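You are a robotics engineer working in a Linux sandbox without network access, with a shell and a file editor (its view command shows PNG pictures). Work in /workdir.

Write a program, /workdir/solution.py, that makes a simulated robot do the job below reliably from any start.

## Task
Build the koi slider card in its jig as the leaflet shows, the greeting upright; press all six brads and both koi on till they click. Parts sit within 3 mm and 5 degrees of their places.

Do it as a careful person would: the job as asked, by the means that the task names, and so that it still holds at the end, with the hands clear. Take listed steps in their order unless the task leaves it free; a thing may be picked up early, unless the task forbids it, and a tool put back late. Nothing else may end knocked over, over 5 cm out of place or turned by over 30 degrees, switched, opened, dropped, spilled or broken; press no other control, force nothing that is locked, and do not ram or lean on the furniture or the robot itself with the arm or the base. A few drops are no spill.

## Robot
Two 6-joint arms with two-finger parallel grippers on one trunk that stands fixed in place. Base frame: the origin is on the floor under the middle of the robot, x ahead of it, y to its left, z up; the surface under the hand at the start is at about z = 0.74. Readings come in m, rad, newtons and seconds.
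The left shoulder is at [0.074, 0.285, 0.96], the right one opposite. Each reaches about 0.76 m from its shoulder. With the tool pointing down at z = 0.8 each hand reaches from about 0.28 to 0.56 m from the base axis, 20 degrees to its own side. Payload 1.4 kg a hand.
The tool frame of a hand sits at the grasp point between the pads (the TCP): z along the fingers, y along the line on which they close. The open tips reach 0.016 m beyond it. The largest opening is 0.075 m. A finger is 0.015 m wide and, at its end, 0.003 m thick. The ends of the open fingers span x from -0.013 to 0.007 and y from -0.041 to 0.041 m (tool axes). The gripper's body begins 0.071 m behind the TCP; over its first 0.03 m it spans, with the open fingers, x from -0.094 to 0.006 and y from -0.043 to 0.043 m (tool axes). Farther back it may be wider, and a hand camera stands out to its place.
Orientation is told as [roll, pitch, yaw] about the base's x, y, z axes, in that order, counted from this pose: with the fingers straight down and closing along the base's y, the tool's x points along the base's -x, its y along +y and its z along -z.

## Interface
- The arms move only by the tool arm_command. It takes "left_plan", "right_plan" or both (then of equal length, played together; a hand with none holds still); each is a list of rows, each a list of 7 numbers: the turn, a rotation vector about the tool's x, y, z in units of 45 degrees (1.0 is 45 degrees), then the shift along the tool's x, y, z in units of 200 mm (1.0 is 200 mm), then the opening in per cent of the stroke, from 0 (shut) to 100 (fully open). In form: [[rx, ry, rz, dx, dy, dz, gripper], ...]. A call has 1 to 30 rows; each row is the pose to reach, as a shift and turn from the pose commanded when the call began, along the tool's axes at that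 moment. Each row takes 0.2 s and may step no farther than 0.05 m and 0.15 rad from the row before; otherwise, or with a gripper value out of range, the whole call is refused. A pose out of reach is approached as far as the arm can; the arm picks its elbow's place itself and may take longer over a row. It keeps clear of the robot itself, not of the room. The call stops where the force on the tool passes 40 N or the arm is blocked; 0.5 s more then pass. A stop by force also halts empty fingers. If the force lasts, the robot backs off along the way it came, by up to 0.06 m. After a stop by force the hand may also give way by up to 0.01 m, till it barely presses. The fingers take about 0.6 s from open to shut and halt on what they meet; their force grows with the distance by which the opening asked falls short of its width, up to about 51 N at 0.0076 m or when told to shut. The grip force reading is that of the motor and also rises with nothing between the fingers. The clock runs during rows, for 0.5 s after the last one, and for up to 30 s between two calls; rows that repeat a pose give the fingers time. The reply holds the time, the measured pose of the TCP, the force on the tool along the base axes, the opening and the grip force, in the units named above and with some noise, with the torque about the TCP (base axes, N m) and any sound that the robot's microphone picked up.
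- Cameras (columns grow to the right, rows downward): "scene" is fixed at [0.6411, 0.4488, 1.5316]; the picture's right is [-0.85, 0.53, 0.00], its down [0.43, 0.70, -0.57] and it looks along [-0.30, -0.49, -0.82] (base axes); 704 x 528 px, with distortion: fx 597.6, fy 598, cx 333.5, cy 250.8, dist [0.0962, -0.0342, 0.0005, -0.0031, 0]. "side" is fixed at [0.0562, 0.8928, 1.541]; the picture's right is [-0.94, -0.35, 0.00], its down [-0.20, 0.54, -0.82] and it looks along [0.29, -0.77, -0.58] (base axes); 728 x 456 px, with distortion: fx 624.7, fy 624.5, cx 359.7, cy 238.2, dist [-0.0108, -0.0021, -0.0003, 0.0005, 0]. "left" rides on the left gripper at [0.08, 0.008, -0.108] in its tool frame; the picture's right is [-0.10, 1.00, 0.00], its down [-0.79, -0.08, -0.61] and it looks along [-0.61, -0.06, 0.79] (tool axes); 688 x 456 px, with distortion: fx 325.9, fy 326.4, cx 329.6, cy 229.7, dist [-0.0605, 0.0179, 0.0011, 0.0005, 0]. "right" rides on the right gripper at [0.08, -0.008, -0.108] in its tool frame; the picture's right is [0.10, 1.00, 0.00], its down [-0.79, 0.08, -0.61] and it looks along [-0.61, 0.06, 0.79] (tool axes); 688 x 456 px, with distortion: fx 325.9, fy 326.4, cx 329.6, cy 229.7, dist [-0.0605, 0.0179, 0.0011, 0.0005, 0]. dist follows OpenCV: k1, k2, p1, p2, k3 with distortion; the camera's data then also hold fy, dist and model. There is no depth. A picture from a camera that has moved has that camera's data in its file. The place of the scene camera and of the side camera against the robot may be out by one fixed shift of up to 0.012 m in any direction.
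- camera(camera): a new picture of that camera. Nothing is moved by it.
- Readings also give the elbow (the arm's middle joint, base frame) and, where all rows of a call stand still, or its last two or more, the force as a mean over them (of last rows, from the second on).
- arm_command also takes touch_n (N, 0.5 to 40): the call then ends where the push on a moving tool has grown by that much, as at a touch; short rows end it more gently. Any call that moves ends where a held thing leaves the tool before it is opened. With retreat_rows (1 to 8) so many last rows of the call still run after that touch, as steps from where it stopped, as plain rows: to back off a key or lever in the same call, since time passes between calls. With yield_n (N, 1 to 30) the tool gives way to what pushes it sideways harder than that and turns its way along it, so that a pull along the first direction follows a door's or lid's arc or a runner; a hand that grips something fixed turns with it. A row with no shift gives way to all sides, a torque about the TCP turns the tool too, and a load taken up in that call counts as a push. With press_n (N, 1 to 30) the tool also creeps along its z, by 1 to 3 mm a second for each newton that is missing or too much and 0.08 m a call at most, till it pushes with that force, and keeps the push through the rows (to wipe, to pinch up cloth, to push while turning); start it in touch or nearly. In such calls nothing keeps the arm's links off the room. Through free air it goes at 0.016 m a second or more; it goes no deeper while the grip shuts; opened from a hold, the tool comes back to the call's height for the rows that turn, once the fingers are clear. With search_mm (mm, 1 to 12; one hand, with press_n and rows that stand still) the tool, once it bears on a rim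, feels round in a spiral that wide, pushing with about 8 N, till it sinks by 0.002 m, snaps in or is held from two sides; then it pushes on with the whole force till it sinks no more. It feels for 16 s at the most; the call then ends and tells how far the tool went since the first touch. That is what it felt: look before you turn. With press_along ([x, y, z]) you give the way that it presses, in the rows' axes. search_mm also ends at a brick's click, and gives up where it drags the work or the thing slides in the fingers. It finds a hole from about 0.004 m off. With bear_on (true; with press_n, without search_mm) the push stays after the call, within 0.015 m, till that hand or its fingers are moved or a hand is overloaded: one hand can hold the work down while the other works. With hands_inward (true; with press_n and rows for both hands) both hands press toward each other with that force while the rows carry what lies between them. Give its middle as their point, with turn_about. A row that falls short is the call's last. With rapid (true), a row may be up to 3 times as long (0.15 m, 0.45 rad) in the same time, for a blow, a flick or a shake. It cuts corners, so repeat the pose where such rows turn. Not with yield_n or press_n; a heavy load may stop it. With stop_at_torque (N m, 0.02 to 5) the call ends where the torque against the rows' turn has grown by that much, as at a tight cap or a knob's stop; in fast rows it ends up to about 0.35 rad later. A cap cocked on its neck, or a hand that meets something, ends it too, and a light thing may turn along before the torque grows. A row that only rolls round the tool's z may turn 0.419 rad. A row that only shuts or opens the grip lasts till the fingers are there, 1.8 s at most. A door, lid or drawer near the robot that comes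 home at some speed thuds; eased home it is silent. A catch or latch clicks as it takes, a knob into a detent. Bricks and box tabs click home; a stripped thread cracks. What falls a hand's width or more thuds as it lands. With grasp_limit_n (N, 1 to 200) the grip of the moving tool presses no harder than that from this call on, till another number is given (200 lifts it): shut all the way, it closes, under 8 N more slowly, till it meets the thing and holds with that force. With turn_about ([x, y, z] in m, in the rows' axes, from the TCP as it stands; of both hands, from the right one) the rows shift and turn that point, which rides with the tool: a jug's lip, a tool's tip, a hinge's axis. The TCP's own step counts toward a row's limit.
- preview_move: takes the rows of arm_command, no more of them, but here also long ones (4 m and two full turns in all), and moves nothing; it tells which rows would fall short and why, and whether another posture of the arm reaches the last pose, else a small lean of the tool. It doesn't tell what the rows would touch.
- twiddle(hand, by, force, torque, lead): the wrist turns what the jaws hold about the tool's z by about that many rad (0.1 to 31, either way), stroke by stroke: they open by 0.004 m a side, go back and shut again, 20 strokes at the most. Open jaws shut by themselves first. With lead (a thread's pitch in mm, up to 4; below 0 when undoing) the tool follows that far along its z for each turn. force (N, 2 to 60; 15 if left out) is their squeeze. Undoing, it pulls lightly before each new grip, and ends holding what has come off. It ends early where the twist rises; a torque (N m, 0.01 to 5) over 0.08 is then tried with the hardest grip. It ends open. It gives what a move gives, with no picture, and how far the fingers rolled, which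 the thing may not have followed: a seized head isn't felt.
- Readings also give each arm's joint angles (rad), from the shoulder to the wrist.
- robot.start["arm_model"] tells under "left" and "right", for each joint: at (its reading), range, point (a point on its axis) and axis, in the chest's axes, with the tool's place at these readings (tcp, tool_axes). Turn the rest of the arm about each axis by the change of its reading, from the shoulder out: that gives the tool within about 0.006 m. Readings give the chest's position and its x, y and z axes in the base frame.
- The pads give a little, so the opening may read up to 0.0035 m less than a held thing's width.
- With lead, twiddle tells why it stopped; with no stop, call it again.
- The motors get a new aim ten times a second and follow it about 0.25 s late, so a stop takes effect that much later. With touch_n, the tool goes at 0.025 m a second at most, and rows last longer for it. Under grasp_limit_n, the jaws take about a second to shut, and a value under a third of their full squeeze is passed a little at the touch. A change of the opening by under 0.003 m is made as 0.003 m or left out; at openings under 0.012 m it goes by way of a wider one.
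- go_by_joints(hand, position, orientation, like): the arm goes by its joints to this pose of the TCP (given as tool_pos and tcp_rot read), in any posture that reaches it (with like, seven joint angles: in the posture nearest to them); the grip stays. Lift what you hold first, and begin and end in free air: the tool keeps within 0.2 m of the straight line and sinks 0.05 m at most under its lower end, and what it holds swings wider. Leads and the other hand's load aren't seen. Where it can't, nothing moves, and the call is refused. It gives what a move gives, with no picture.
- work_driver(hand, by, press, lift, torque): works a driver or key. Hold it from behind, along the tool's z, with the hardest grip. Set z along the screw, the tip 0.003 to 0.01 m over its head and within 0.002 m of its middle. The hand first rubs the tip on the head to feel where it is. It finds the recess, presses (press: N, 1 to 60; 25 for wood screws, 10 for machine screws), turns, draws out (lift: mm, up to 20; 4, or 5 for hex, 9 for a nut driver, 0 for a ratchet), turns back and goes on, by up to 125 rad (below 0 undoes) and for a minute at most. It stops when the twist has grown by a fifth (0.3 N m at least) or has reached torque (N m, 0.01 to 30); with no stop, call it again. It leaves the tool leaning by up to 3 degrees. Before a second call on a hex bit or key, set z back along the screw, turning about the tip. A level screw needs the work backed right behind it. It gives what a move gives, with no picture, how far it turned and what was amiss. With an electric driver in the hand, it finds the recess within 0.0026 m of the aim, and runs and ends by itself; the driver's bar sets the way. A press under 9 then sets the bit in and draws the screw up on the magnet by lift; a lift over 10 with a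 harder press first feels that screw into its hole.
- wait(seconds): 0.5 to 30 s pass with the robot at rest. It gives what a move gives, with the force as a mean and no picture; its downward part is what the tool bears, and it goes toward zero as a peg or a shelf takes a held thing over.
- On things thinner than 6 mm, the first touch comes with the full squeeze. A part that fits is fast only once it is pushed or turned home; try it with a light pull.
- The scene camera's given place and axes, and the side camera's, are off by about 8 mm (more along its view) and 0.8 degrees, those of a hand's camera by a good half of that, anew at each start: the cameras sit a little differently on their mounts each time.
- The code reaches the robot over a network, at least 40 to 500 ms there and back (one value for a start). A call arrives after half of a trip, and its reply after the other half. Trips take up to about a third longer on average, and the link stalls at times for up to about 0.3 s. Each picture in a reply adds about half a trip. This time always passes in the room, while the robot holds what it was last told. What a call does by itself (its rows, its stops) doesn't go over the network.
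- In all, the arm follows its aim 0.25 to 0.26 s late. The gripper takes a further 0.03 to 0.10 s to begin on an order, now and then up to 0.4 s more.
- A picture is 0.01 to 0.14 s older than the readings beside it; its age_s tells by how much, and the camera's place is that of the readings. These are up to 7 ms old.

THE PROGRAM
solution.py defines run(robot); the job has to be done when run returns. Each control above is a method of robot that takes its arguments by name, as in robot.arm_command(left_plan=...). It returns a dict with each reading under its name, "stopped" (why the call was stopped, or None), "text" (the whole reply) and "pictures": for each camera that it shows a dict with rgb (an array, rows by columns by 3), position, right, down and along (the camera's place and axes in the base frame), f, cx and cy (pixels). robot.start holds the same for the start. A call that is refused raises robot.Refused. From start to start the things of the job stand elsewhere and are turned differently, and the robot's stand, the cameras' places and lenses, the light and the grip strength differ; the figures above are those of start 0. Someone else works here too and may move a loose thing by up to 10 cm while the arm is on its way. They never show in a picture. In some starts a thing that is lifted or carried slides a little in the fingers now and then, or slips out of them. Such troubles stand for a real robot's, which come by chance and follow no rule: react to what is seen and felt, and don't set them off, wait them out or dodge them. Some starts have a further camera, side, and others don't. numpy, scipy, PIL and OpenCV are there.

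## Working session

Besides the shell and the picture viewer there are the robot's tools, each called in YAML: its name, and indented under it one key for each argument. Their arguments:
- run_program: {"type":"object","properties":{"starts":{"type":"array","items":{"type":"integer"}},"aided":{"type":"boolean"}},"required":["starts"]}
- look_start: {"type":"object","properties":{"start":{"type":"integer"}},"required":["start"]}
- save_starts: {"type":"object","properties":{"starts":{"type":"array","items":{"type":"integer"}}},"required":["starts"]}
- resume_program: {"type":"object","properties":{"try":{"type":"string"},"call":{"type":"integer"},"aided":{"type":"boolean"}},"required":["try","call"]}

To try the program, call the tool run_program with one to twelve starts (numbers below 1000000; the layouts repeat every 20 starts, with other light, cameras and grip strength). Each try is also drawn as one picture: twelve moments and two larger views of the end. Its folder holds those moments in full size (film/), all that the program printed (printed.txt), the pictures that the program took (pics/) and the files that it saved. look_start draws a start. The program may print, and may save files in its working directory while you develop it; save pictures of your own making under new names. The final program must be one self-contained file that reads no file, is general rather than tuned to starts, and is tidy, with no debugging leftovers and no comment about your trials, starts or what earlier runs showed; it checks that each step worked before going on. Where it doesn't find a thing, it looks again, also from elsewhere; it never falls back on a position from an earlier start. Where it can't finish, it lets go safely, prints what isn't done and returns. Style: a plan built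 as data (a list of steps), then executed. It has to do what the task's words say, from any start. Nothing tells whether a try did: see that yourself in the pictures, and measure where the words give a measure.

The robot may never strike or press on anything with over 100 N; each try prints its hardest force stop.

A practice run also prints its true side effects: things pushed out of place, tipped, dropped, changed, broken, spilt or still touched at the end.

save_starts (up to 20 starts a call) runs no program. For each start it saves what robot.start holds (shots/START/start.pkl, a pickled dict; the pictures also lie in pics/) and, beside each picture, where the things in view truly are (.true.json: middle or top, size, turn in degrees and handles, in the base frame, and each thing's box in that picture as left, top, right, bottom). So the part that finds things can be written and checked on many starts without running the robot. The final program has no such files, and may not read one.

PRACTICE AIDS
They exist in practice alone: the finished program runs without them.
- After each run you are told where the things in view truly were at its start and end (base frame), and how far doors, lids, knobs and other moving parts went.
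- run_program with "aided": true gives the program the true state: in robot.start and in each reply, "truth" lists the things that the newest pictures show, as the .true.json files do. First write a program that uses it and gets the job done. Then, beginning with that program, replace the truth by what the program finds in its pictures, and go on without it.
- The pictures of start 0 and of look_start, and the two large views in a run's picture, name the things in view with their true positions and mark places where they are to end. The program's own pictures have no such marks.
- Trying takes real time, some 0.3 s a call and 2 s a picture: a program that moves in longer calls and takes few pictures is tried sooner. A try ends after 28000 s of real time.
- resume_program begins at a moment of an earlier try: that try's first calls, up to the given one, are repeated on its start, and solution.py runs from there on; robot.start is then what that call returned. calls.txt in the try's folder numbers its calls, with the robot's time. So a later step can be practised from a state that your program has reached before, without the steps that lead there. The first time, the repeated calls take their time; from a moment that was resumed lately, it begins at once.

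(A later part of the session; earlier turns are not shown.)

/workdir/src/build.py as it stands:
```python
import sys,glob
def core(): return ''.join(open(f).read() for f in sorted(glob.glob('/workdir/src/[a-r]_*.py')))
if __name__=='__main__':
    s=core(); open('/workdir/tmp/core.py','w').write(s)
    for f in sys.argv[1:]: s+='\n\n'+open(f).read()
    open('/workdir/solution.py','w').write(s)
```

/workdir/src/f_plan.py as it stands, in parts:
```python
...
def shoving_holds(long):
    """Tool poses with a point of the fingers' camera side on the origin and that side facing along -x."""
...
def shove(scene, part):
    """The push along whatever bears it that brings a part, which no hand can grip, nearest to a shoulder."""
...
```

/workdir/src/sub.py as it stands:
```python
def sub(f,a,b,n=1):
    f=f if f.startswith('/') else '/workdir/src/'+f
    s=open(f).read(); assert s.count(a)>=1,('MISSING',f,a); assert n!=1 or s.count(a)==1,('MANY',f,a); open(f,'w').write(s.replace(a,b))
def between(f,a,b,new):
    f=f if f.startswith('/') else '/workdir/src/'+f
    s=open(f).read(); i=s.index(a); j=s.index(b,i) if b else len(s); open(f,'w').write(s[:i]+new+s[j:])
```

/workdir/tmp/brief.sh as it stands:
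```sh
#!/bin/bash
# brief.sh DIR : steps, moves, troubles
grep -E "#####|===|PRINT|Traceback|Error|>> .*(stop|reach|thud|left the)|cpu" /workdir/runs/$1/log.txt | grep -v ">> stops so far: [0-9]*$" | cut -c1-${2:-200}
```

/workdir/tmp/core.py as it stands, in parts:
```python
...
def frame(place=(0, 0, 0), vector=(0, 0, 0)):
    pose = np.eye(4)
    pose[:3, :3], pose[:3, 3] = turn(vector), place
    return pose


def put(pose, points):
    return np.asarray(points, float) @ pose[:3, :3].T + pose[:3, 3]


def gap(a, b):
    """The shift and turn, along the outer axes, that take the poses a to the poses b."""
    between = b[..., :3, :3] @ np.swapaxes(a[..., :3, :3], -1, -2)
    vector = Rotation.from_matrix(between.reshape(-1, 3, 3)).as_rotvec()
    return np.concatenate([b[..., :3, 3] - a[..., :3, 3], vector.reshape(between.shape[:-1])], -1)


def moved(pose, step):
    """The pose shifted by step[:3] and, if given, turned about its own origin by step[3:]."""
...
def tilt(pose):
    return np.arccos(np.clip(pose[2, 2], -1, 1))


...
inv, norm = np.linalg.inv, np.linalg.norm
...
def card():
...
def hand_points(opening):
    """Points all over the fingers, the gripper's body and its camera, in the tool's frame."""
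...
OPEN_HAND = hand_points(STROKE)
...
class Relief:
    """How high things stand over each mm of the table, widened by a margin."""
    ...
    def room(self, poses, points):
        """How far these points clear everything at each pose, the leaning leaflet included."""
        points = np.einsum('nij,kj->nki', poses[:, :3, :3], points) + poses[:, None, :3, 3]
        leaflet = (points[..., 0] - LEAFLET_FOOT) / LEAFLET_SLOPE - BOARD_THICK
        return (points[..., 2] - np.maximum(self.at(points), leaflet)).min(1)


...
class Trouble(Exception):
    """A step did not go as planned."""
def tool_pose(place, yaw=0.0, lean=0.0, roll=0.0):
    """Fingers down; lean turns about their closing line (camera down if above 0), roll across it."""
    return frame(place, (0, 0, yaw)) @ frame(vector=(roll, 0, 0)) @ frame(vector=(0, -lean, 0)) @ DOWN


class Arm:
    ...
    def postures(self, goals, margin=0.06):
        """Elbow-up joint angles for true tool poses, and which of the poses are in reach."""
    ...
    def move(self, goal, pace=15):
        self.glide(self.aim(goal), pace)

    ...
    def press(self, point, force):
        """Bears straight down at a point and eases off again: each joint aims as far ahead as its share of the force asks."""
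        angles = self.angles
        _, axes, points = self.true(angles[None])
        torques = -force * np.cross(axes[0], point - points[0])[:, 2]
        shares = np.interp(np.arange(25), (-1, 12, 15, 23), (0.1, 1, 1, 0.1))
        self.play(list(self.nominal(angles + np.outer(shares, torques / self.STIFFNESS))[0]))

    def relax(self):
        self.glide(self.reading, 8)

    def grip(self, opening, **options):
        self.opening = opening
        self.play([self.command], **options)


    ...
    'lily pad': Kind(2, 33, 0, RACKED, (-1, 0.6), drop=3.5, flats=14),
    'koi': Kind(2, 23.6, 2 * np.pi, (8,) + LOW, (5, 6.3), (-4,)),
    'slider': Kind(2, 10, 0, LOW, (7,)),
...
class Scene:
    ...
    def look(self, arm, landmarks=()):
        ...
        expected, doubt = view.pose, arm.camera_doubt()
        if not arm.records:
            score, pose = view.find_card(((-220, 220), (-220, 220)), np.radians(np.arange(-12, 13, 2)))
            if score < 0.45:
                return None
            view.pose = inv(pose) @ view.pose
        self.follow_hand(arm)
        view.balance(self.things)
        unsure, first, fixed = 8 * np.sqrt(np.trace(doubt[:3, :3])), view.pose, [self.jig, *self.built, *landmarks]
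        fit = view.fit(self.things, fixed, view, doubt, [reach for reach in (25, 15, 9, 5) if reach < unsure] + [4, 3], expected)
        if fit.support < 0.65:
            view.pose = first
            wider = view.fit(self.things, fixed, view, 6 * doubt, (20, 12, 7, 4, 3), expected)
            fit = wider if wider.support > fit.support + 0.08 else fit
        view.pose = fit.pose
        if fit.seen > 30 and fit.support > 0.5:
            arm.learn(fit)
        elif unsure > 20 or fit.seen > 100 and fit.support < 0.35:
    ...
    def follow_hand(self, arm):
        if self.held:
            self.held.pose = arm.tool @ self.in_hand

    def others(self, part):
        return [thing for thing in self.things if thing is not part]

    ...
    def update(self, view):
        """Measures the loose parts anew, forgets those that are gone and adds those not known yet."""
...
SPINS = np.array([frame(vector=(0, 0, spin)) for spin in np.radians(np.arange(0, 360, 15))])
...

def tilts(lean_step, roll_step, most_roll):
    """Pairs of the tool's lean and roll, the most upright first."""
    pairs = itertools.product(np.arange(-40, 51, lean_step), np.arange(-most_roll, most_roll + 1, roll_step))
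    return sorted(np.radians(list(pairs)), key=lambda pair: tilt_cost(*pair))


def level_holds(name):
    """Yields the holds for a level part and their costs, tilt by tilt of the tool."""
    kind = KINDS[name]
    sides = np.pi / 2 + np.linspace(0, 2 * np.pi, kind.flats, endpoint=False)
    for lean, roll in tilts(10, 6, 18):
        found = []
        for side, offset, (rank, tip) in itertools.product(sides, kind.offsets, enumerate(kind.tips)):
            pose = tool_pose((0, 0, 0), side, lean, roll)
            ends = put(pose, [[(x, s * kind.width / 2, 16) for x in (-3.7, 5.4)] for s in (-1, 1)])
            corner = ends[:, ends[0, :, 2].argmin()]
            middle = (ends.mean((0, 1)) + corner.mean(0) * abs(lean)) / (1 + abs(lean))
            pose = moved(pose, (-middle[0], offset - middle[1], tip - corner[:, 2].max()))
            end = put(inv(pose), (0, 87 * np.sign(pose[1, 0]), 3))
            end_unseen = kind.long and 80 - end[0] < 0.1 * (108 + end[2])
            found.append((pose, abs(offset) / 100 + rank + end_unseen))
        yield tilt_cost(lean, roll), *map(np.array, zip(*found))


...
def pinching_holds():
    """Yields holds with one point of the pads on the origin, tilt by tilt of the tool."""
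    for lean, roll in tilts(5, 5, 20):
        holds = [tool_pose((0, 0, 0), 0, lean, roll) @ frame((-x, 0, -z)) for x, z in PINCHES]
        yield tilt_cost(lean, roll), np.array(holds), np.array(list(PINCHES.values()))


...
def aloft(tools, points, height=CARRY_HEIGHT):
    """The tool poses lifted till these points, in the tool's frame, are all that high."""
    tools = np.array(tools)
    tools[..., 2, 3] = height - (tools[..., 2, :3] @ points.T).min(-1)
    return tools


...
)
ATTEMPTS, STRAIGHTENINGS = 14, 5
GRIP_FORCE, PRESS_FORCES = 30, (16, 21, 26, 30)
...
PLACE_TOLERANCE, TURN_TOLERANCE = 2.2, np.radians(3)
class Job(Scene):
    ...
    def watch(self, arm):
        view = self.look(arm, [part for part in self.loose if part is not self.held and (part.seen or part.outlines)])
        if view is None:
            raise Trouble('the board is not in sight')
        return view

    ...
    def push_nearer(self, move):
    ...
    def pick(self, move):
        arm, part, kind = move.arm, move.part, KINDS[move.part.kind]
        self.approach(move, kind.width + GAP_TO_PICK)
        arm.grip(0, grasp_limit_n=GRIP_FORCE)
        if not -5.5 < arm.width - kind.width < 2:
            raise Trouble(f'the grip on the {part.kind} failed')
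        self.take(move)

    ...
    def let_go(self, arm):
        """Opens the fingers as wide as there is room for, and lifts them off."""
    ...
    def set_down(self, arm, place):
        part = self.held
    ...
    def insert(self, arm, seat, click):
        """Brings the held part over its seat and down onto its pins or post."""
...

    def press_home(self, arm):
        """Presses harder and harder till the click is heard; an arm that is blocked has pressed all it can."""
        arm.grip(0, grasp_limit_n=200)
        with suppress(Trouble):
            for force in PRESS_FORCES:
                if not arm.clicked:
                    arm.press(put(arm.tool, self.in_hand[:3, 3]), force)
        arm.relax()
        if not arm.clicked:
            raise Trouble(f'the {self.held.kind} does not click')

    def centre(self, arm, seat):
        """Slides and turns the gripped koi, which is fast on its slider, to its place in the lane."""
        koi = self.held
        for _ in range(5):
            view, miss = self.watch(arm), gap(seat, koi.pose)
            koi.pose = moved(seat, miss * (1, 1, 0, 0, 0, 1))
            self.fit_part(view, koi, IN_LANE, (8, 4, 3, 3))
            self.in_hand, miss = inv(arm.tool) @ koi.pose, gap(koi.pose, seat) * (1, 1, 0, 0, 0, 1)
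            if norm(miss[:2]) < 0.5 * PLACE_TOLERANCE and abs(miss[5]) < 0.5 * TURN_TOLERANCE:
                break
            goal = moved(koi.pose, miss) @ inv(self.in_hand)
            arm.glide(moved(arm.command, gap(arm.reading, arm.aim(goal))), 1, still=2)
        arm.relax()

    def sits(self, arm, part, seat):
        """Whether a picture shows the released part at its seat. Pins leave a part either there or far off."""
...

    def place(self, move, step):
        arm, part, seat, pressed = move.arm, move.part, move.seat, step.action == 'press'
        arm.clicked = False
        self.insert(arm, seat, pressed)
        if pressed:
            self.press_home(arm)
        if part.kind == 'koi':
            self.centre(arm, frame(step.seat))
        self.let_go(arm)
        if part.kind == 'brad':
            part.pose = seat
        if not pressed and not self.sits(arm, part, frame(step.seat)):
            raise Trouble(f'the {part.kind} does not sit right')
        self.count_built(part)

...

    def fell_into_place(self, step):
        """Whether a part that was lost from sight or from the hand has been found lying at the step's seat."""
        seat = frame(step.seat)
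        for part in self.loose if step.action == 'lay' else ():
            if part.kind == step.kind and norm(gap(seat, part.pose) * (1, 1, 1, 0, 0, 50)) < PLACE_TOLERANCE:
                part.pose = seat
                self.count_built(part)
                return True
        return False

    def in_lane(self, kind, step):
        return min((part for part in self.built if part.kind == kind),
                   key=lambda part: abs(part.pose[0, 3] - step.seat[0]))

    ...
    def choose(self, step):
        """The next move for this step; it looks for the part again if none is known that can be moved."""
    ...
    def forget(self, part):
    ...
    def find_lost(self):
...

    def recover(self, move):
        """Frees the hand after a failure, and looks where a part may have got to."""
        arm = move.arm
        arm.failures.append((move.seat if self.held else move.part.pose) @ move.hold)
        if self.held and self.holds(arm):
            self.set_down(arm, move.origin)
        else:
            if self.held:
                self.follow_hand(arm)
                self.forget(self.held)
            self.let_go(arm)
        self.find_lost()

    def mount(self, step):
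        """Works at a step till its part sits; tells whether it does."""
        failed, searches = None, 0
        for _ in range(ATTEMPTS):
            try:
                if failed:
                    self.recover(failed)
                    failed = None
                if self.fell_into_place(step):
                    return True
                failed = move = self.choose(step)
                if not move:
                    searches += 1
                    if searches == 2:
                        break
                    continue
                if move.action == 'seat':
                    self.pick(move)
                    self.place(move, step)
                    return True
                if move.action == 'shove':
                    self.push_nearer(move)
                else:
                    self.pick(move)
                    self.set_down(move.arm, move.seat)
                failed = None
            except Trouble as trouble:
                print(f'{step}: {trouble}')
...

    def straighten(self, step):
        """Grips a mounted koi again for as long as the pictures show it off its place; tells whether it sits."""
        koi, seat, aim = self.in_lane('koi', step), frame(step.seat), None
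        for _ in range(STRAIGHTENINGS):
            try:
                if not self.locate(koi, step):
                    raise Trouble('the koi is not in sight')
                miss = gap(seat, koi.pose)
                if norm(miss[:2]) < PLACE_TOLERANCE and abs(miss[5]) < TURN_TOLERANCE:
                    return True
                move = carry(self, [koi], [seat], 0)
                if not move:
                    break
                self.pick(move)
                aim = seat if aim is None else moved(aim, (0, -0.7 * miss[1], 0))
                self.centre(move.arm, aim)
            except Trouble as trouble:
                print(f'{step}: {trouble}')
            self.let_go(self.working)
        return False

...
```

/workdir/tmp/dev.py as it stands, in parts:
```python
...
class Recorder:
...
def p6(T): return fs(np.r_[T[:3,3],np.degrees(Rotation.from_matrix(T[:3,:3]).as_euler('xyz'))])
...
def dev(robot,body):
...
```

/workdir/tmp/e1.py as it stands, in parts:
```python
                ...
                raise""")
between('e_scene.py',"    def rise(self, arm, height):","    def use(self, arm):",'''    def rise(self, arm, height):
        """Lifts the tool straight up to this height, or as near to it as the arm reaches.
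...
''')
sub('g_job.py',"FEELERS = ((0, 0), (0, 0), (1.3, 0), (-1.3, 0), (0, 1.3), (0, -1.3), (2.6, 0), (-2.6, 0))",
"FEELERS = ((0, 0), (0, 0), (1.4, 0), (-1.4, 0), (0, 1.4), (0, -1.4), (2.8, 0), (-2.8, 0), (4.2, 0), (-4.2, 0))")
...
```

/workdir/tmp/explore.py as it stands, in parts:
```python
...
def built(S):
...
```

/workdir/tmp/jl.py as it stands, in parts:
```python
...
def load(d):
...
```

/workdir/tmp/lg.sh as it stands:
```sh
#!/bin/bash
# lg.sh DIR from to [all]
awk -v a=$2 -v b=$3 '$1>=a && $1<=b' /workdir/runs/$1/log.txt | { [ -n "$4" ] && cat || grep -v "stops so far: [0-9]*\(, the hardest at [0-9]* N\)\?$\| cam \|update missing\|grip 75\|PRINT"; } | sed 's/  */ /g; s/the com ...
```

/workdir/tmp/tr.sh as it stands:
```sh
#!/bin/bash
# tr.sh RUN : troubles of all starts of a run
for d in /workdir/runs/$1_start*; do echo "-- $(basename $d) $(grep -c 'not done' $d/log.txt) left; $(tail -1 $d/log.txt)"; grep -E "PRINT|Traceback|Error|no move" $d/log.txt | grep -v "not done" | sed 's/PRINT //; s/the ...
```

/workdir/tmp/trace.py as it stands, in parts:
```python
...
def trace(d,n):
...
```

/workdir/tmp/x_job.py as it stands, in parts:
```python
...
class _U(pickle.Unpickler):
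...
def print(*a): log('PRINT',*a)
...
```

```bash
cd /workdir/src; cat > /tmp/e5.py <<'E'
from sub import *
sub('f_plan.py','''def tilts(lean_step, roll_step, most_roll):
    """Pairs of the tool's lean and roll, the most upright first."""
    pairs = itertools.product(np.arange(-40, 51, lean_step), np.arange(-most_roll, most_roll + 1, roll_step))
''','''def tilts(lean_step, rolls):
    """Pairs of the tool's lean and roll, the most upright first."""
    pairs = itertools.product(np.arange(-40, 51, lean_step), np.union1d(rolls, np.negative(rolls)))
''')
sub('f_plan.py','tilts(10, 6, 18)','tilts(10, (0, 6, 10, 14, 18))')
sub('f_plan.py','tilts(5, 5, 20)','tilts(5, (0, 5, 10, 15, 20))')
sub('e_scene.py','(5, 6.3)','(5, 5.5)')
sub('e_scene.py','''        unsure, first, fixed = 8 * np.sqrt(np.trace(doubt[:3, :3])), view.pose, [self.jig, *self.built, *landmarks]
''','''        unsure, first = 8 * np.sqrt(np.trace(doubt[:3, :3])), view.pose
        fixed = [thing for thing in (self.jig, *self.built, *landmarks) if thing is not self.held]
''')
sub('g_job.py',"[part for part in self.loose if part is not self.held and (part.seen or part.outlines)]","[part for part in self.loose if part.seen or part.outlines]")
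between('g_job.py','    def press_home(','    def centre(','''    def press_on(self, move, step):
        """Sets the held part on its pin or post and presses harder and harder till the click is heard."""
        arm, part = move.arm, move.part
        arm.clicked = False
        try:
            self.insert(arm, move.seat, click=True)
            arm.grip(0, grasp_limit_n=200)
            for force in PRESS_FORCES:
                if not arm.clicked:
                    arm.press(put(arm.tool, self.in_hand[:3, 3]), force)
            arm.relax()
            if not arm.clicked:
                raise Trouble(f'the {part.kind} does not click')
        finally:
            if arm.clicked:
                self.count_built(part, move.seat)
        if part.kind == 'koi':
            self.centre(arm, frame(step.seat))
        self.let_go(arm)

''')
between('g_job.py','    def place(self','    # Steps','''    def lay(self, move, step):
        self.insert(move.arm, move.seat, click=False)
        self.let_go(move.arm)
        if not self.sits(move.arm, move.part, frame(step.seat)):
            raise Trouble(f'the {step.kind} does not sit right')
        self.count_built(move.part, move.part.pose)

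    def count_built(self, part, pose):
        part.pose = pose
        self.loose.remove(part)
        self.built.append(part)

''')
between('g_job.py','    def fell_into_place(','    def in_lane(','''    def count_fallen(self, step):
        """Counts a part as built that was lost from sight or from the hand and has been found at the step's seat."""
        seat = frame(step.seat)
        for part in self.loose if step.action == 'lay' else ():
            if part.kind == step.kind and norm(gap(seat, part.pose) * (1, 1, 1, 0, 0, 50)) < PLACE_TOLERANCE:
                return self.count_built(part, seat)

''')
between('g_job.py','    def recover(','    def straighten(','''    def recover(self, move):
        """Frees the hand after a failure, and looks where a part may have got to.

        A part that is fast is only let go: lifting it would lift the card.
        """
        arm, loose = move.arm, self.held in self.loose
        arm.failures.append((move.seat if self.held else move.part.pose) @ move.hold)
        if loose and self.holds(arm):
            self.set_down(arm, move.origin)
        else:
            if loose:
                self.follow_hand(arm)
                self.forget(self.held)
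            self.let_go(arm)
        self.find_lost()

    def make(self, move, step):
        if move.action == 'shove':
            return self.push_nearer(move)
        self.pick(move)
        if move.action == 'set down':
            self.set_down(move.arm, move.seat)
        elif step.action == 'press':
            self.press_on(move, step)
        else:
            self.lay(move, step)

    def mount(self, step):
        """Works at a step till its part sits; tells whether it does."""
        failed, searches, before = None, 0, len(self.built)
        for _ in range(ATTEMPTS):
            try:
                if failed:
                    self.recover(failed)
                    failed = None
                    self.count_fallen(step)
                if len(self.built) > before or searches == SEARCHES:
                    break
                failed = move = self.choose(step)
                if move:
                    self.make(move, step)
                failed, searches = None, searches + (not move)
            except Trouble as trouble:
                print(f'{step}: {trouble}')
        return len(self.built) > before

''')
sub('g_job.py',"ATTEMPTS, STRAIGHTENINGS = 14, 5","ATTEMPTS, SEARCHES, STRAIGHTENINGS = 14, 2, 5")
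E
PYTHONPATH=. python3 /tmp/e5.py; python3 build.py ../tmp/dev.py ../tmp/x_job.py; cd ../tmp; cat > st.py <<'E'
import pickle,sys,types,io,numpy as np
def state(d,step):
    d='/workdir/runs/'+d
    m=types.ModuleType('sol'); sys.modules['sol']=m; exec(compile(open('/workdir/tmp/core.py').read()+open('/workdir/tmp/dev.py').read()+open('/workdir/tmp/x_job.py').read(),'solution.py','exec'),m.__dict__)
    class R: start=pickle.load(open(d+'/rec.pkl','rb'))[0]; Refused=Exception
    m.REC=m.Recorder(R); n,b=pickle.load(open(d+'/states.pkl','rb'))[step]; m.S,m.OFF=m._U(io.BytesIO(b)).load(); return m
E
cat > t11.py <<'E'
from st import *
m=state('041_start186',16); S=m.S; globals().update({k:v for k,v in m.__dict__.items() if not k.startswith('__')})
part=[p for p in S.loose if p.kind=='brad'][0]; arm=S.arms[1]; print(part.pose[:3,3],arm.shoulder,norm((arm.shoulder-part.pose[:3,3])[:2]))
corners=part.corners(); middle=corners.mean(0); around=Relief(S.others(part),1); points=hand_points(0); out=[]
par=list(itertools.product(range(-20,50,5),range(-60,61,5),(4,6,9,12))); holds=[]
for lean,roll,depth in par:
    pose=tool_pose((0,0,0),0,*np.radians((lean,roll)))@frame((-7,0,depth-16)); holds.append(frame(vector=(0,0,-np.arctan2(-pose[1,0],-pose[0,0])))@pose)
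holds=np.array(holds); lane=SPINS[6]; way=-lane[:3,0]; print(way)
behind=middle+way*(((corners-middle)@way).min()-3)
for z in (-1,0.5):
    tools=moved(lane,(*behind[:2],z))@holds; room=np.min([around.room(frame(way*s)@tools,points) for s in(0,10,20,35)],0); ok=(room>-1)&(tools[:,2,2]<-0.45)
    q,r=arm.postures(tools[ok],0); q2,r2=arm.postures(aloft(tools[ok],OPEN_HAND),0)
    L=[(round(min(a[2],b[2]),2),round(a[2],2),par[i],'room %.1f'%room[i],'tipz %.1f'%(tools[i,2]@(0,0,16,1)),'tilt %.0f'%np.degrees(np.pi-tilt(tools[i])),'j5 %.2f j4 %.2f'%(a[4],a[3])) for i,a,b,x,y in zip(np.flatnonzero(ok),q,q2,r,r2) if x and y]
    print(z,len(L)); [print('  ',*l) for l in sorted(L,reverse=True)[:12]]
E
OMP_NUM_THREADS=1 python3 t11.py
```

```text
(no output)
```

```bash
cd /workdir/tmp; OMP_NUM_THREADS=1 python3 t11.py; echo rc $?; cat t11.py | head -3; python3 -c "
import st; m=st.state('041_start186',16); print(m.S.loose[0].kind)"
```

```text
rc 0
from st import *
m=state('041_start186',16); S=m.S; globals().update({k:v for k,v in m.__dict__.items() if not k.startswith('__')})
part=[p for p in S.loose if p.kind=='brad'][0]; arm=S.arms[1]; print(part.pose[:3,3],arm.shoulder,norm((arm.shoulder-part.pose[:3,3])[:2]))
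brad
```

```bash
cd /workdir/tmp; sed -i "s/if not k.startswith('__')/if not k.startswith('__') and k!='print'/" t11.py; OMP_NUM_THREADS=1 python3 t11.py
```

```text
[ 109.   -133.07   -9.  ] [-526.18 -397.35  211.49] 687.9728463790462
[-0. -1. -0.]
-1 22
   0.86 0.86 (35, -45, 4) room 0.4 tipz -0.5 tilt 55 j5 1.75 j4 -0.03
   0.84 0.84 (35, -45, 6) room -0.7 tipz -1.6 tilt 55 j5 1.75 j4 -0.02
   0.84 0.84 (30, -50, 4) room -0.1 tipz -1.0 tilt 56 j5 1.85 j4 -0.05
   0.83 0.83 (25, -55, 4) room -0.6 tipz -1.4 tilt 59 j5 1.95 j4 -0.09
   0.79 0.81 (40, -35, 4) room 1.2 tipz 0.2 tilt 51 j5 1.55 j4 0.09
   0.78 0.79 (35, -40, 4) room 1.1 tipz -0.4 tilt 51 j5 1.66 j4 0.09
   0.77 0.78 (40, -35, 6) room -0.0 tipz -1.1 tilt 51 j5 1.55 j4 0.10
   0.77 0.77 (30, -45, 4) room 0.7 tipz -1.0 tilt 52 j5 1.77 j4 0.08
   0.76 0.76 (25, -50, 4) room 0.1 tipz -1.4 tilt 54 j5 1.87 j4 0.04
   0.76 0.76 (20, -55, 4) room -0.9 tipz -1.8 tilt 57 j5 1.97 j4 -0.02
   0.75 0.76 (35, -40, 6) room -0.1 tipz -1.7 tilt 51 j5 1.66 j4 0.10
   0.75 0.75 (30, -45, 6) room -0.6 tipz -2.2 tilt 52 j5 1.77 j4 0.09
0.5 37
   0.89 0.89 (40, -40, 4) room -0.3 tipz 1.6 tilt 54 j5 1.65 j4 -0.03
   0.87 0.87 (35, -45, 4) room 1.9 tipz 1.0 tilt 55 j5 1.75 j4 -0.03
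   0.84 0.84 (35, -45, 6) room 0.8 tipz -0.1 tilt 55 j5 1.75 j4 -0.02
   0.84 0.84 (30, -50, 4) room 1.4 tipz 0.5 tilt 56 j5 1.85 j4 -0.05
   0.83 0.83 (25, -55, 4) room 0.9 tipz 0.1 tilt 59 j5 1.95 j4 -0.09
   0.82 0.82 (30, -50, 6) room 0.3 tipz -0.6 tilt 56 j5 1.85 j4 -0.04
   0.81 0.81 (35, -45, 9) room 0.4 tipz -1.9 tilt 55 j5 1.75 j4 -0.00
   0.81 0.81 (25, -55, 6) room -0.1 tipz -0.9 tilt 59 j5 1.95 j4 -0.08
   0.79 0.81 (40, -35, 4) room 2.7 tipz 1.7 tilt 51 j5 1.55 j4 0.09
   0.79 0.79 (30, -50, 9) room -0.1 tipz -2.3 tilt 56 j5 1.85 j4 -0.02
   0.78 0.79 (35, -40, 4) room 2.6 tipz 1.1 tilt 51 j5 1.66 j4 0.10
   0.78 0.78 (35, -45, 12) room 0.0 tipz -3.6 tilt 55 j5 1.75 j4 0.01
```

```bash
cd /workdir/src; cat > /tmp/e6.py <<'E'
from sub import *
between('f_plan.py','def shoving_holds(','def shove(','''def shoving_holds(long):
    """Tool poses with a point of the fingers' camera side on or just over the origin, and that side facing along -x."""
    holds = []
    for lean, roll, depth in itertools.product(range(0, 50, 5), (0,) if long else range(-55, 56, 5), (6, 9, 12)):
        pose = tool_pose((0, 0, 0), 0, *np.radians((lean, roll))) @ frame((-7, 0, depth - 16))
        holds += [frame((0, 0, lift), (0, 0, -np.arctan2(-pose[1, 0], -pose[0, 0]))) @ pose for lift in (0, 1, 2)]
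    return np.array(holds)


''')
E
PYTHONPATH=. python3 /tmp/e6.py; python3 build.py ../tmp/dev.py ../tmp/x_job.py; cd ../tmp; (OMP_NUM_THREADS=1 python3 plantest.py '[3]' & OMP_NUM_THREADS=1 python3 plantest.py '[6]'; wait) | sed 's/ | /\n/g' | grep -v "^slid\|^lily\|^bann"; cat > t12.py <<'E'
from st import *
m=state('041_start186',16); S=m.S; part=[p for p in S.loose if p.kind=='brad'][0]; mv=m.shove(S,part); print(mv.cost,m.p6(part.pose@mv.hold@m.DOWN),m.p6(mv.seat))
E
python3 t12.py
```

```text
6 87s striL c3.5 y68 l40 r18 e98/106
striR c3.3 y-68 l40 r-14 e106/89
striRshove>(3,-245 t0) c-3.7 y0 l45 r-0 e103/155
striR c2.3 y-10 l50 r-6 e97/95
mintLseat>(44,-0 t10) c6.8 y64 l20 r6/l20 r16 e88/87
tealL c1.8 y-24 l-20 r-6 e151/83
blueLshove>(-9,245 t0) c-4.4 y0 l40 r-0 e103/157
blueL c1.2 y30 l10 r6 e100/108
bradL c0.6 y4 l30 r0 e163/99
bradL c1.0 y-2 l40 r0 e273/90
bradL c0.3 y1 l20 r0 e179/97
bradL c1.0 y2 l40 r0 e120/128
bradLset down>(-175,35 t100) c5.1 y4 l-35 r0/l45 r-0 e161/239
bradLset down>(-175,35 t28) c1.2 y0 l-15 r-0/l47 r-0 e103/251
bradL c0.1 y-0 l-0 r0 e149/105
bradRshove>(109,-169 t0) c-0.0 y14 l35 r-45 e86/104
bradRshove>(109,-239 t0) c-0.5 y13 l35 r-35 e87/111
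bradRset down>(-175,35 t0) c2.0 y0 l45 r0 e83/166
bradL c0.5 y3 l-20 r0 e122/93
koiL c2.9 y4 l40 r10 e121/87
koiRset down>(-175,35 t0) c0.8 y-8 l20 r-6 e163/96
koiL c0.5 y3 l-30 r-0/l-30 r0 e200/94
3 110s striR c2.8 y15 l-30 r18 e133/81
striR c1.9 y19 l-10 r14 e102/98
striRshove>(2,-245 t0) c-4.2 y0 l40 r0 e107/159
striR c1.4 y19 l-10 r6 e89/107
mintLset down>(-140,35 t0) c1.7 y35 l30 r-0 e82/151
mintRset down>(-20,-225 t0) c1.9 y-28 l-0 r0 e110/86
mintRseat>(44,0 t10) c6.8 y-53 l40 r-6/l40 r-16 e90/92
tealR c2.5 y-68 l40 r-6 e90/98
blueLshove>(-9,245 t0) c-4.3 y0 l40 r-0 e92/149
blueL c2.0 y66 l30 r6 e105/98
bradL c1.2 y6 l40 r0 e215/89
bradR c0.9 y-4 l30 r0 e186/87
bradR c1.0 y-2 l40 r0 e245/111
bradR c1.0 y0 l40 r0 e258/157
bradLset down>(-175,245 t0) c1.8 y2 l50 r0/l50 r-0 e92/265
bradL c0.4 y-4 l-20 r0 e125/92
bradRshove>(101,-109 t90) c-1.2 y8 l25 r-40 e83/109
bradRset down>(-183,-74 t90) c3.3 y13 l45 r5 e94/246
bradRset down>(-175,-70 t28) c1.2 y-6 l-15 r0/l47 r-0 e101/250
bradR c0.1 y0 l-0 r0 e148/96
koiR c1.5 y-11 l-30 r10 e136/79
koiR c0.4 y-11 l-30 r0/l-30 r-0 e140/90
0.20281047146836695 [105.9 -117.7 6.2 -50.7 -23.9 90] [109 -168.1 -9 0 0 0]
```

run_program:
  starts: [203,206,223,226]
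  aided: true

```text
start 203: the program ran to its end; ended at 1276 s after 776 calls; force stops 0; side effects: none; picture: runs/043_start203/film.png
truly, at the start (base frame, m): black spacer strip middle [0.659, -0.3, 0.761], turned -90.0 degrees; black spacer strip middle [0.611, -0.3, 0.761], turned -90.0 degrees; black spacer strip middle [0.563, -0.3, 0.761], turned -90.0 degrees; mint green inked band middle [0.572, 0.19, 0.76], turned -90.0 degrees; teal inked band middle [0.497, 0.19, 0.76], turned -90.0 degrees; blue inked band middle [0.647, 0.19, 0.76], turned -90.0 degrees; greeting banner middle [0.427, 0.19, 0.76], turned -90.0 degrees; lily pad middle [0.427, -0.245, 0.76], turned -90.0 degrees; white slider middle [0.47, -0.015, 0.755], turned -90.0 degrees; lily pad middle [0.427, -0.345, 0.76], turned -90.0 degrees; white slider middle [0.47, -0.095, 0.755], turned -90.0 degrees; orange koi middle [0.497, -0.242, 0.761], turned -90.0 degrees; orange koi middle [0.497, -0.342, 0.761], turned -90.0 degrees; gold brad middle [0.366, -0.16, 0.745], turned 24.0 degrees; gold brad middle [0.685, 0.055, 0.754], turned 8.0 degrees; gold brad middle [0.379, -0.012, 0.754], turned -100.0 degrees
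truly, at the end (base frame, m): black spacer strip middle [0.536, -0.056, 0.762], turned -91.0 degrees; black spacer strip middle [0.58, -0.058, 0.76], turned -91.0 degrees; black spacer strip middle [0.624, -0.058, 0.758], turned -91.0 degrees; mint green inked band middle [0.623, -0.058, 0.762], turned -91.0 degrees; teal inked band middle [0.58, -0.057, 0.764], turned -91.0 degrees; blue inked band middle [0.415, 0.172, 0.763], turned -89.0 degrees; greeting banner middle [0.427, 0.19, 0.76], turned -89.0 degrees; lily pad middle [0.427, -0.245, 0.76], turned -90.0 degrees; white slider middle [0.559, -0.056, 0.765], turned 44.0 degrees; lily pad middle [0.427, -0.345, 0.76], turned -90.0 degrees; white slider middle [0.602, -0.056, 0.763], turned -82.0 degrees; orange koi middle [0.497, -0.242, 0.761], turned -90.0 degrees; orange koi middle [0.497, -0.342, 0.761], turned -90.0 degrees; gold brad middle [0.366, -0.16, 0.745], turned 24.0 degrees; gold brad middle [0.685, 0.055, 0.754], turned 8.0 degrees; gold brad middle [0.379, -0.012, 0.754], turned -100.0 degrees

start 206: the program ran to its end; ended at 2255 s after 1511 calls; force stops 0; side effects: none; picture: runs/043_start206/film.png
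truly, at the start (base frame, m): black spacer strip middle [0.659, -0.15, 0.761], turned -90.0 degrees; black spacer strip middle [0.611, -0.15, 0.761], turned -90.0 degrees; black spacer strip middle [0.563, -0.15, 0.761], turned -90.0 degrees; mint green inked band middle [0.572, 0.34, 0.76], turned -90.0 degrees; teal inked band middle [0.497, 0.34, 0.76], turned -90.0 degrees; blue inked band middle [0.647, 0.34, 0.76], turned -90.0 degrees; greeting banner middle [0.427, 0.34, 0.76], turned -90.0 degrees; lily pad middle [0.427, -0.095, 0.76], turned -90.0 degrees; white slider middle [0.474, 0.218, 0.755], turned 61.0 degrees; lily pad middle [0.427, -0.195, 0.76], turned -90.0 degrees; white slider middle [0.47, 0.055, 0.755], turned -90.0 degrees; orange koi middle [0.497, -0.092, 0.761], turned -90.0 degrees; orange koi middle [0.497, -0.192, 0.761], turned -90.0 degrees; gold brad middle [0.659, 0.217, 0.754], turned -29.0 degrees; gold brad middle [0.365, 0.376, 0.745], turned 147.0 degrees; gold brad middle [0.36, -0.004, 0.745], turned 1.0 degrees
truly, at the end (base frame, m): black spacer strip middle [0.544, 0.095, 0.754], turned -89.0 degrees; black spacer strip middle [0.588, 0.095, 0.754], turned -90.0 degrees; black spacer strip middle [0.632, 0.095, 0.754], turned -90.0 degrees; mint green inked band middle [0.632, 0.095, 0.757], turned -90.0 degrees; teal inked band middle [0.588, 0.094, 0.757], turned -90.0 degrees; blue inked band middle [0.543, 0.094, 0.757], turned -90.0 degrees; greeting banner middle [0.543, 0.095, 0.76], turned -90.0 degrees; lily pad middle [0.631, 0.169, 0.76], turned -88.0 degrees; white slider middle [0.567, 0.095, 0.758], turned 77.0 degrees; lily pad middle [0.632, 0.022, 0.76], turned -95.0 degrees; white slider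 middle [0.611, 0.096, 0.758], turned -79.0 degrees; orange koi middle [0.611, 0.098, 0.764], turned -90.0 degrees; orange koi middle [0.567, 0.098, 0.764], turned -91.0 degrees; gold brad middle [0.632, 0.021, 0.768], turned -59.0 degrees; gold brad middle [0.588, 0.021, 0.765], turned 117.0 degrees; gold brad middle [0.543, 0.169, 0.768], turned 77.0 degrees

start 223: the program ran to its end; ended at 1673 s after 1000 calls; force stops 0; side effects: none; picture: runs/043_start223/film.png
truly, at the start (base frame, m): black spacer strip middle [0.659, -0.3, 0.761], turned -90.0 degrees; black spacer strip middle [0.611, -0.3, 0.761], turned -90.0 degrees; black spacer strip middle [0.563, -0.3, 0.761], turned -90.0 degrees; mint green inked band middle [0.572, 0.19, 0.76], turned -90.0 degrees; teal inked band middle [0.497, 0.19, 0.76], turned -90.0 degrees; blue inked band middle [0.647, 0.19, 0.76], turned -90.0 degrees; greeting banner middle [0.427, 0.19, 0.76], turned -90.0 degrees; lily pad middle [0.427, -0.245, 0.76], turned -90.0 degrees; white slider middle [0.47, -0.015, 0.755], turned -90.0 degrees; lily pad middle [0.427, -0.345, 0.76], turned -90.0 degrees; white slider middle [0.47, -0.095, 0.755], turned -90.0 degrees; orange koi middle [0.497, -0.242, 0.761], turned -90.0 degrees; orange koi middle [0.497, -0.342, 0.761], turned -90.0 degrees; gold brad middle [0.366, -0.16, 0.745], turned 24.0 degrees; gold brad middle [0.685, 0.055, 0.754], turned 8.0 degrees; gold brad middle [0.379, -0.012, 0.754], turned -100.0 degrees
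truly, at the end (base frame, m): black spacer strip middle [0.543, -0.055, 0.754], turned -90.0 degrees; black spacer strip middle [0.588, -0.054, 0.754], turned -91.0 degrees; black spacer strip middle [0.632, -0.054, 0.754], turned -90.0 degrees; mint green inked band middle [0.635, -0.056, 0.764], turned -92.0 degrees; teal inked band middle [0.59, -0.054, 0.762], turned -88.0 degrees; blue inked band middle [0.543, -0.055, 0.757], turned -90.0 degrees; greeting banner middle [0.427, 0.19, 0.76], turned -90.0 degrees; lily pad middle [0.427, -0.254, 0.76], turned -87.0 degrees; white slider middle [0.566, -0.055, 0.758], turned -48.0 degrees; lily pad middle [0.435, -0.338, 0.759], turned -109.0 degrees; white slider middle [0.611, -0.055, 0.758], turned -91.0 degrees; orange koi middle [0.497, -0.242, 0.761], turned -90.0 degrees; orange koi middle [0.497, -0.342, 0.761], turned -90.0 degrees; gold brad middle [0.366, -0.16, 0.745], turned 24.0 degrees; gold brad middle [0.685, 0.055, 0.754], turned 8.0 degrees; gold brad middle [0.379, -0.012, 0.754], turned -100.0 degrees

start 226: the program ran to its end; ended at 2200 s after 1471 calls; force stops 0; side effects: none; picture: runs/043_start226/film.png
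truly, at the start (base frame, m): black spacer strip middle [0.659, -0.15, 0.761], turned -90.0 degrees; black spacer strip middle [0.611, -0.15, 0.761], turned -90.0 degrees; black spacer strip middle [0.563, -0.15, 0.761], turned -90.0 degrees; mint green inked band middle [0.572, 0.34, 0.76], turned -90.0 degrees; teal inked band middle [0.497, 0.34, 0.76], turned -90.0 degrees; blue inked band middle [0.647, 0.34, 0.76], turned -90.0 degrees; greeting banner middle [0.427, 0.34, 0.76], turned -90.0 degrees; lily pad middle [0.427, -0.095, 0.76], turned -90.0 degrees; white slider middle [0.474, 0.218, 0.755], turned 61.0 degrees; lily pad middle [0.427, -0.195, 0.76], turned -90.0 degrees; white slider middle [0.47, 0.055, 0.755], turned -90.0 degrees; orange koi middle [0.497, -0.092, 0.761], turned -90.0 degrees; orange koi middle [0.497, -0.192, 0.761], turned -90.0 degrees; gold brad middle [0.659, 0.217, 0.754], turned -29.0 degrees; gold brad middle [0.365, 0.376, 0.745], turned 147.0 degrees; gold brad middle [0.36, -0.004, 0.745], turned 1.0 degrees
truly, at the end (base frame, m): black spacer strip middle [0.542, 0.095, 0.754], turned -90.0 degrees; black spacer strip middle [0.586, 0.095, 0.754], turned -90.0 degrees; black spacer strip middle [0.631, 0.094, 0.754], turned -89.0 degrees; mint green inked band middle [0.631, 0.094, 0.757], turned -89.0 degrees; teal inked band middle [0.586, 0.094, 0.757], turned -90.0 degrees; blue inked band middle [0.542, 0.094, 0.757], turned -90.0 degrees; greeting banner middle [0.542, 0.094, 0.76], turned -90.0 degrees; lily pad middle [0.631, 0.021, 0.76], turned -90.0 degrees; white slider middle [0.564, 0.094, 0.758], turned 78.0 degrees; lily pad middle [0.63, 0.168, 0.76], turned -91.0 degrees; white slider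 middle [0.608, 0.095, 0.758], turned -80.0 degrees; orange koi middle [0.608, 0.098, 0.764], turned -90.0 degrees; orange koi middle [0.564, 0.097, 0.764], turned -90.0 degrees; gold brad middle [0.631, 0.021, 0.768], turned -59.0 degrees; gold brad middle [0.587, 0.021, 0.765], turned 119.0 degrees; gold brad middle [0.543, 0.169, 0.768], turned 76.0 degrees
```

```bash
cd /workdir/tmp; ./tr.sh 043 150 40
```

```text
-- 043_start203 14 left; 776 cpu 225 real 1095
      1 381 lay slider in the far lane: the slider does not go on
      1 628 lay teal band on the middle strip: the board is not in sight
      3 681 lay blue band on the near strip: the board is not in sight
      9 758 lay blue band on the near strip: out of the right arm's reach
-- 043_start206 0 left; 1511 cpu 249 real 2178
      1 380 lay blue band on the near strip: the left arm  3 (left hand): the held thing left the tool; 
      1 515 lay banner on the near pins: the banner is not where it was
      2 1138 press koi on the far slider: the left arm  15 (left hand): the arm was blocked (hand on something outside); 
      1 1283 press koi on the far slider: the koi is not where it was
      1 1370 press koi on the far slider: out of the left arm's reach
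-- 043_start223 13 left; 1000 cpu 200 real 1378
      1 390 lay slider in the far lane: the slider does not go on
      1 451 lay slider in the near lane: the slider is not where it was
      1 727 lay lily pad on the far left pin: the board is not in sight
      1 747 lay lily pad on the far left pin: the lily pad is not where it was
      5 774 lay lily pad on the far left pin: the board is not in sight
      7 930 lay lily pad on the far left pin: the lily pad is not where it was
-- 043_start226 0 left; 1471 cpu 244 real 2361
      1 193 lay slider in the far lane: the slider is not where it was
      1 958 press koi on the far slider: the left arm  15 (left hand): the arm was blocked (hand on something outside); 
      1 1174 press koi on the far slider: the koi does not go on
      1 1235 press koi on the far slider: the left arm  16 (left hand): the arm was blocked (hand on something outside); 
```

```bash
cd /workdir/tmp; ./brief.sh 043_start203 230 | sed -n '/step 3 /,/step 7/p' | sed 's/ seat / > /; s/release.*//'; ./lg.sh 043_start203 520 640 | grep -v "seen 0 " | head -70
```

```text
190 ##### step 3 slider in the far lane
190 === slider right at [-116.9 -39.6 0 0 0 0] SEAT cost 1.01 grip [-114.2 -45.4 21.6 14.9 19.4 -25] > [22 0 3 0 0 -60] 
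381 PRINT lay slider in the far lane: the slider does not go on
403 === slider right at [-117.5 -40.3 -0.1 0 0 0] SEAT cost 1.01 grip [-124.6 -44.4 22.6 0 -40 30] > [22 0 3 0 0 0] 
438 ##### step 4 slider in the near lane
438 === slider right at [-116.9 40.3 0 0 0 0] SEAT cost 0.45 grip [-122.1 45.5 22.7 0 30 135] > [-22 0 3 0 0 135] 
492 ##### step 5 mint band on the far strip
492 === mint band left at [-15 245 10 0 0 0.1] SET DOWN cost 1.51 grip [-15 277.5 25.9 0 -20 -89.9] > [-140 35 0 0 0 0] 
524 === mint band right at [-140 35 0 0 0 0] SET DOWN cost 1.64 grip [-140 6.8 16.6 0 0 90] > [-20 -245 10 0 0 0] 
558 === mint band right at [-20 -245 10 0 0 0] SEAT cost 6.61 grip [-21.6 -310.9 24.9 -6.9 -29.8 93.5] > [44 0 7 0 -10 0] 
593 ##### step 6 teal band on the middle strip
593 === teal band right at [-90.3 245.9 10 0 0 0.1] SEAT cost 2.42 grip [-91.7 177.7 22.4 -7.8 -39.7 95.1] > [0 0 7 0 0 0] 
628 PRINT lay teal band on the middle strip: the board is not in sight
631 ##### step 7 blue band on the near strip
521 lower left 0.6 calls 4 miss [0.5 -0.1 -0.6 -1.3 -4.1 1.2] lag 1.7 Fz 0.1
522 grip 71.2 width 71.0 force 0.0
524 === mint band right at [-140 35 0 0 0 0] SET DOWN cost 1.64 grip [-140 6.8 16.6 0 0 90] seat [-20 -245 10 0 0 0] release [-20 -273.2 26.6 0 0 90] 
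528 fit mint band seen 133 sup 0.98 [-140.4 34.5 0.2 0 0 -0.1] mv [-0.4 -0.5 0.2 0.1 0 -2.3] T [-0.6 0.5 -0.2] y-90 t0
532 lower left 0.4 calls 4 miss [-0.4 0.2 -0.4 0.5 -1.6 -2.5] lag 3.2 Fz 0.2
533 fit mint band seen 118 sup 0.98 [-140.3 34.2 0.4 0 0 -0.1] mv [0.1 -0.3 0.2 0.1 0 -0.2] T [-0.7 0.8 -0.4] y-90 t0
537 lower left 0.6 calls 4 miss [-1.3 -0.7 -0.6 -4.5 6.8 0.3] lag 2.6 Fz 0.8
538 grip 0 width 41.2 force 28.4
539 fit mint band seen 104 sup 0.95 [-140 34 1.4 0 0 0] mv [0.3 -0.1 0 -0.3 0.1 1.8] T [0 1 -0.4] y-90 t0
543 fit mint band seen 74 sup 0.93 [-18.4 -244.3 44.2 -0.4 -0.4 -0.2] mv [0 0 0 0.1 0.1 1.2] T [-0.6 0.3 -0.2] y-90 t0
547 lower left 0.2 calls 4 miss [0.1 -0.3 -0.2 -2.2 -0.3 -0.4] lag 2.0 Fz -0.5
548 fit mint band seen 74 sup 0.93 [-19.8 -244.2 24.5 0.2 0 0] mv [0 0.1 0.1 -0.4 0.1 -0.4] T [-1.2 1.2 -0.5] y-90 t0
555 lower left 0.7 calls 7 miss [-0.5 0.6 -0.7 2.2 4.6 0.8] lag 4.4 Fz 0.2
556 grip 71.2 width 71.0 force 0.1
558 === mint band right at [-20 -245 10 0 0 0] SEAT cost 6.61 grip [-21.6 -310.9 24.9 -6.9 -29.8 93.5] seat [44 0 7 0 -10 0] release [39.9 -65.9 21.4 
561 fit mint band seen 117 sup 0.91 [-19.9 -245.4 10.1 0 0 0] mv [0.1 -0.4 0.1 -0.2 0 -0.4] T [-0.1 0.4 -0.1] y-90 t0
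564 lower left 0.5 calls 3 miss [0.1 -0.2 -0.5 -0.2 -2.7 -3.9] lag 2.5 Fz 0.4
565 fit mint band seen 113 sup 0.92 [-19.9 -245.5 10.1 0 0 0.1] mv [0.1 -0.1 0 -0.5 0 1.3] T [-0.1 0.5 -0.1] y-90 t0
570 lower left -1.5 calls 5 miss [0.2 -0.3 1.5 -1.5 -2.1 2.9] lag 2.0 Fz 0.1
571 grip 0 width 40.9 force 27.7
572 fit mint band seen 68 sup 0.84 [-20.9 -245.5 11.3 -0.2 0 -0.3] mv [-1.1 0 0.2 -2.3 0 -5.7] T [-1.1 0.4 0.7] y-90 t0
576 fit mint band seen 69 sup 0.96 [45.4 0.5 54.9 0.2 -9.9 0.1] mv [-0.1 0 0 -0.7 -0.1 0.2] T [-0.2 -0.5 1.1] y-90 t10
582 lower left -1.8 calls 6 miss [0.8 0 1.8 -1 2.6 2.6] lag -0.3 Fz 0.4
583 fit mint band seen 69 sup 0.88 [43.4 0 27.5 0.1 -10.1 -0.3] mv [0.1 0 0 0.2 0 -1.9] T [-1.2 0 0.5] y-90 t10
589 lower left 0.1 calls 6 miss [-0.3 0.4 -0.1 0.9 -2.5 0.5] lag 2.0 Fz 0.0
590 grip 50.9 width 50.8 force 0.0
593 fit mint band seen 95 sup 0.75 [45.3 0 7 0 0 0] mv [1.3 0 0 -0.3 0 0.3] T [-1.3 1 0] y-90 t0
593 ##### step 6 teal band on the middle strip
593 === teal band right at [-90.3 245.9 10 0 0 0.1] SEAT cost 2.42 grip [-91.7 177.7 22.4 -7.8 -39.7 95.1] seat [0 0 7 0 0 0] release [-1.5 -68.2 19.4
596 fit teal band seen 103 sup 0.89 [-89.7 245.4 10 0 0 0] mv [0.6 -0.6 0 0.1 0 -0.4] T [-0.3 -0.3 0] y-90 t0
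600 lower left -0.6 calls 4 miss [-0.4 -0.5 0.6 -4.3 1.3 3.9] lag 3.7 Fz 0.6
601 fit teal band seen 98 sup 0.88 [-89.7 245.2 10 0 0 0.1] mv [-0.1 -0.1 0 0.1 0 0.5] T [-0.3 -0.2 0] y-90 t0
605 lower left -0.6 calls 4 miss [-0.1 0 0.6 -0.6 -1.8 1.5] lag 1.7 Fz 0.1
606 grip 0 width 40.9 force 28.4
607 fit teal band seen 72 sup 0.83 [-90 245.1 10.5 0 0 0.2] mv [-0.2 -0.1 -0.5 0 -0.3 1.9] T [0 -0.1 0.5] y-90 t0
611 fit teal band seen 73 sup 0.86 [-0.5 0.3 43.6 -0.5 0.4 -0.2] mv [0 0 0 -0.6 -0.2 -0.5] T [-0.5 0.7 0.4] y-90 t1
615 lower left -1.6 calls 4 miss [1.1 -0.2 1.6 1.1 -1.1 1.7] lag -2.9 Fz -0.6
616 fit teal band seen 71 sup 0.93 [-0.9 0.1 27.1 -0.1 0 -0.1] mv [0 0 0 -0.1 0.1 -0.4] T [-0.1 -0.1 0.9] y-90 t0
624 lower left -0.0 calls 8 miss [0.6 0.4 0 1.5 -4.6 4.1] lag 1.6 Fz 0.3
625 grip 58.9 width 55.2 force 0.1
631 ##### step 7 blue band on the near strip
631 === blue band left at [61.1 245.8 10 0 0 0] SHOVE cost -4.30 grip [87.9 245.8 20.6 0 -40 0] seat [-8.9 245.8 10 0 0 0] release [17.9 245.8 20.6 0 
635 fit blue band seen 104 sup 0.81 [60.8 245.3 10.3 0 0 0] mv [-0.3 -0.4 0.3 0.1 0 -1.2] T [-0.8 -0.3 -0.3] y-90 t0
639 lower left -0.0 calls 4 miss [-0.2 0.5 0 -0.3 0.6 -2.3] lag 5.4 Fz 0.8
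640 fit blue band seen 100 sup 0.97 [60.3 244.9 10.6 0 0 0] mv [-0.5 -0.4 0.3 0.2 0.4 0.6] T [-0.3 0.1 -0.7] y-90 t0
```

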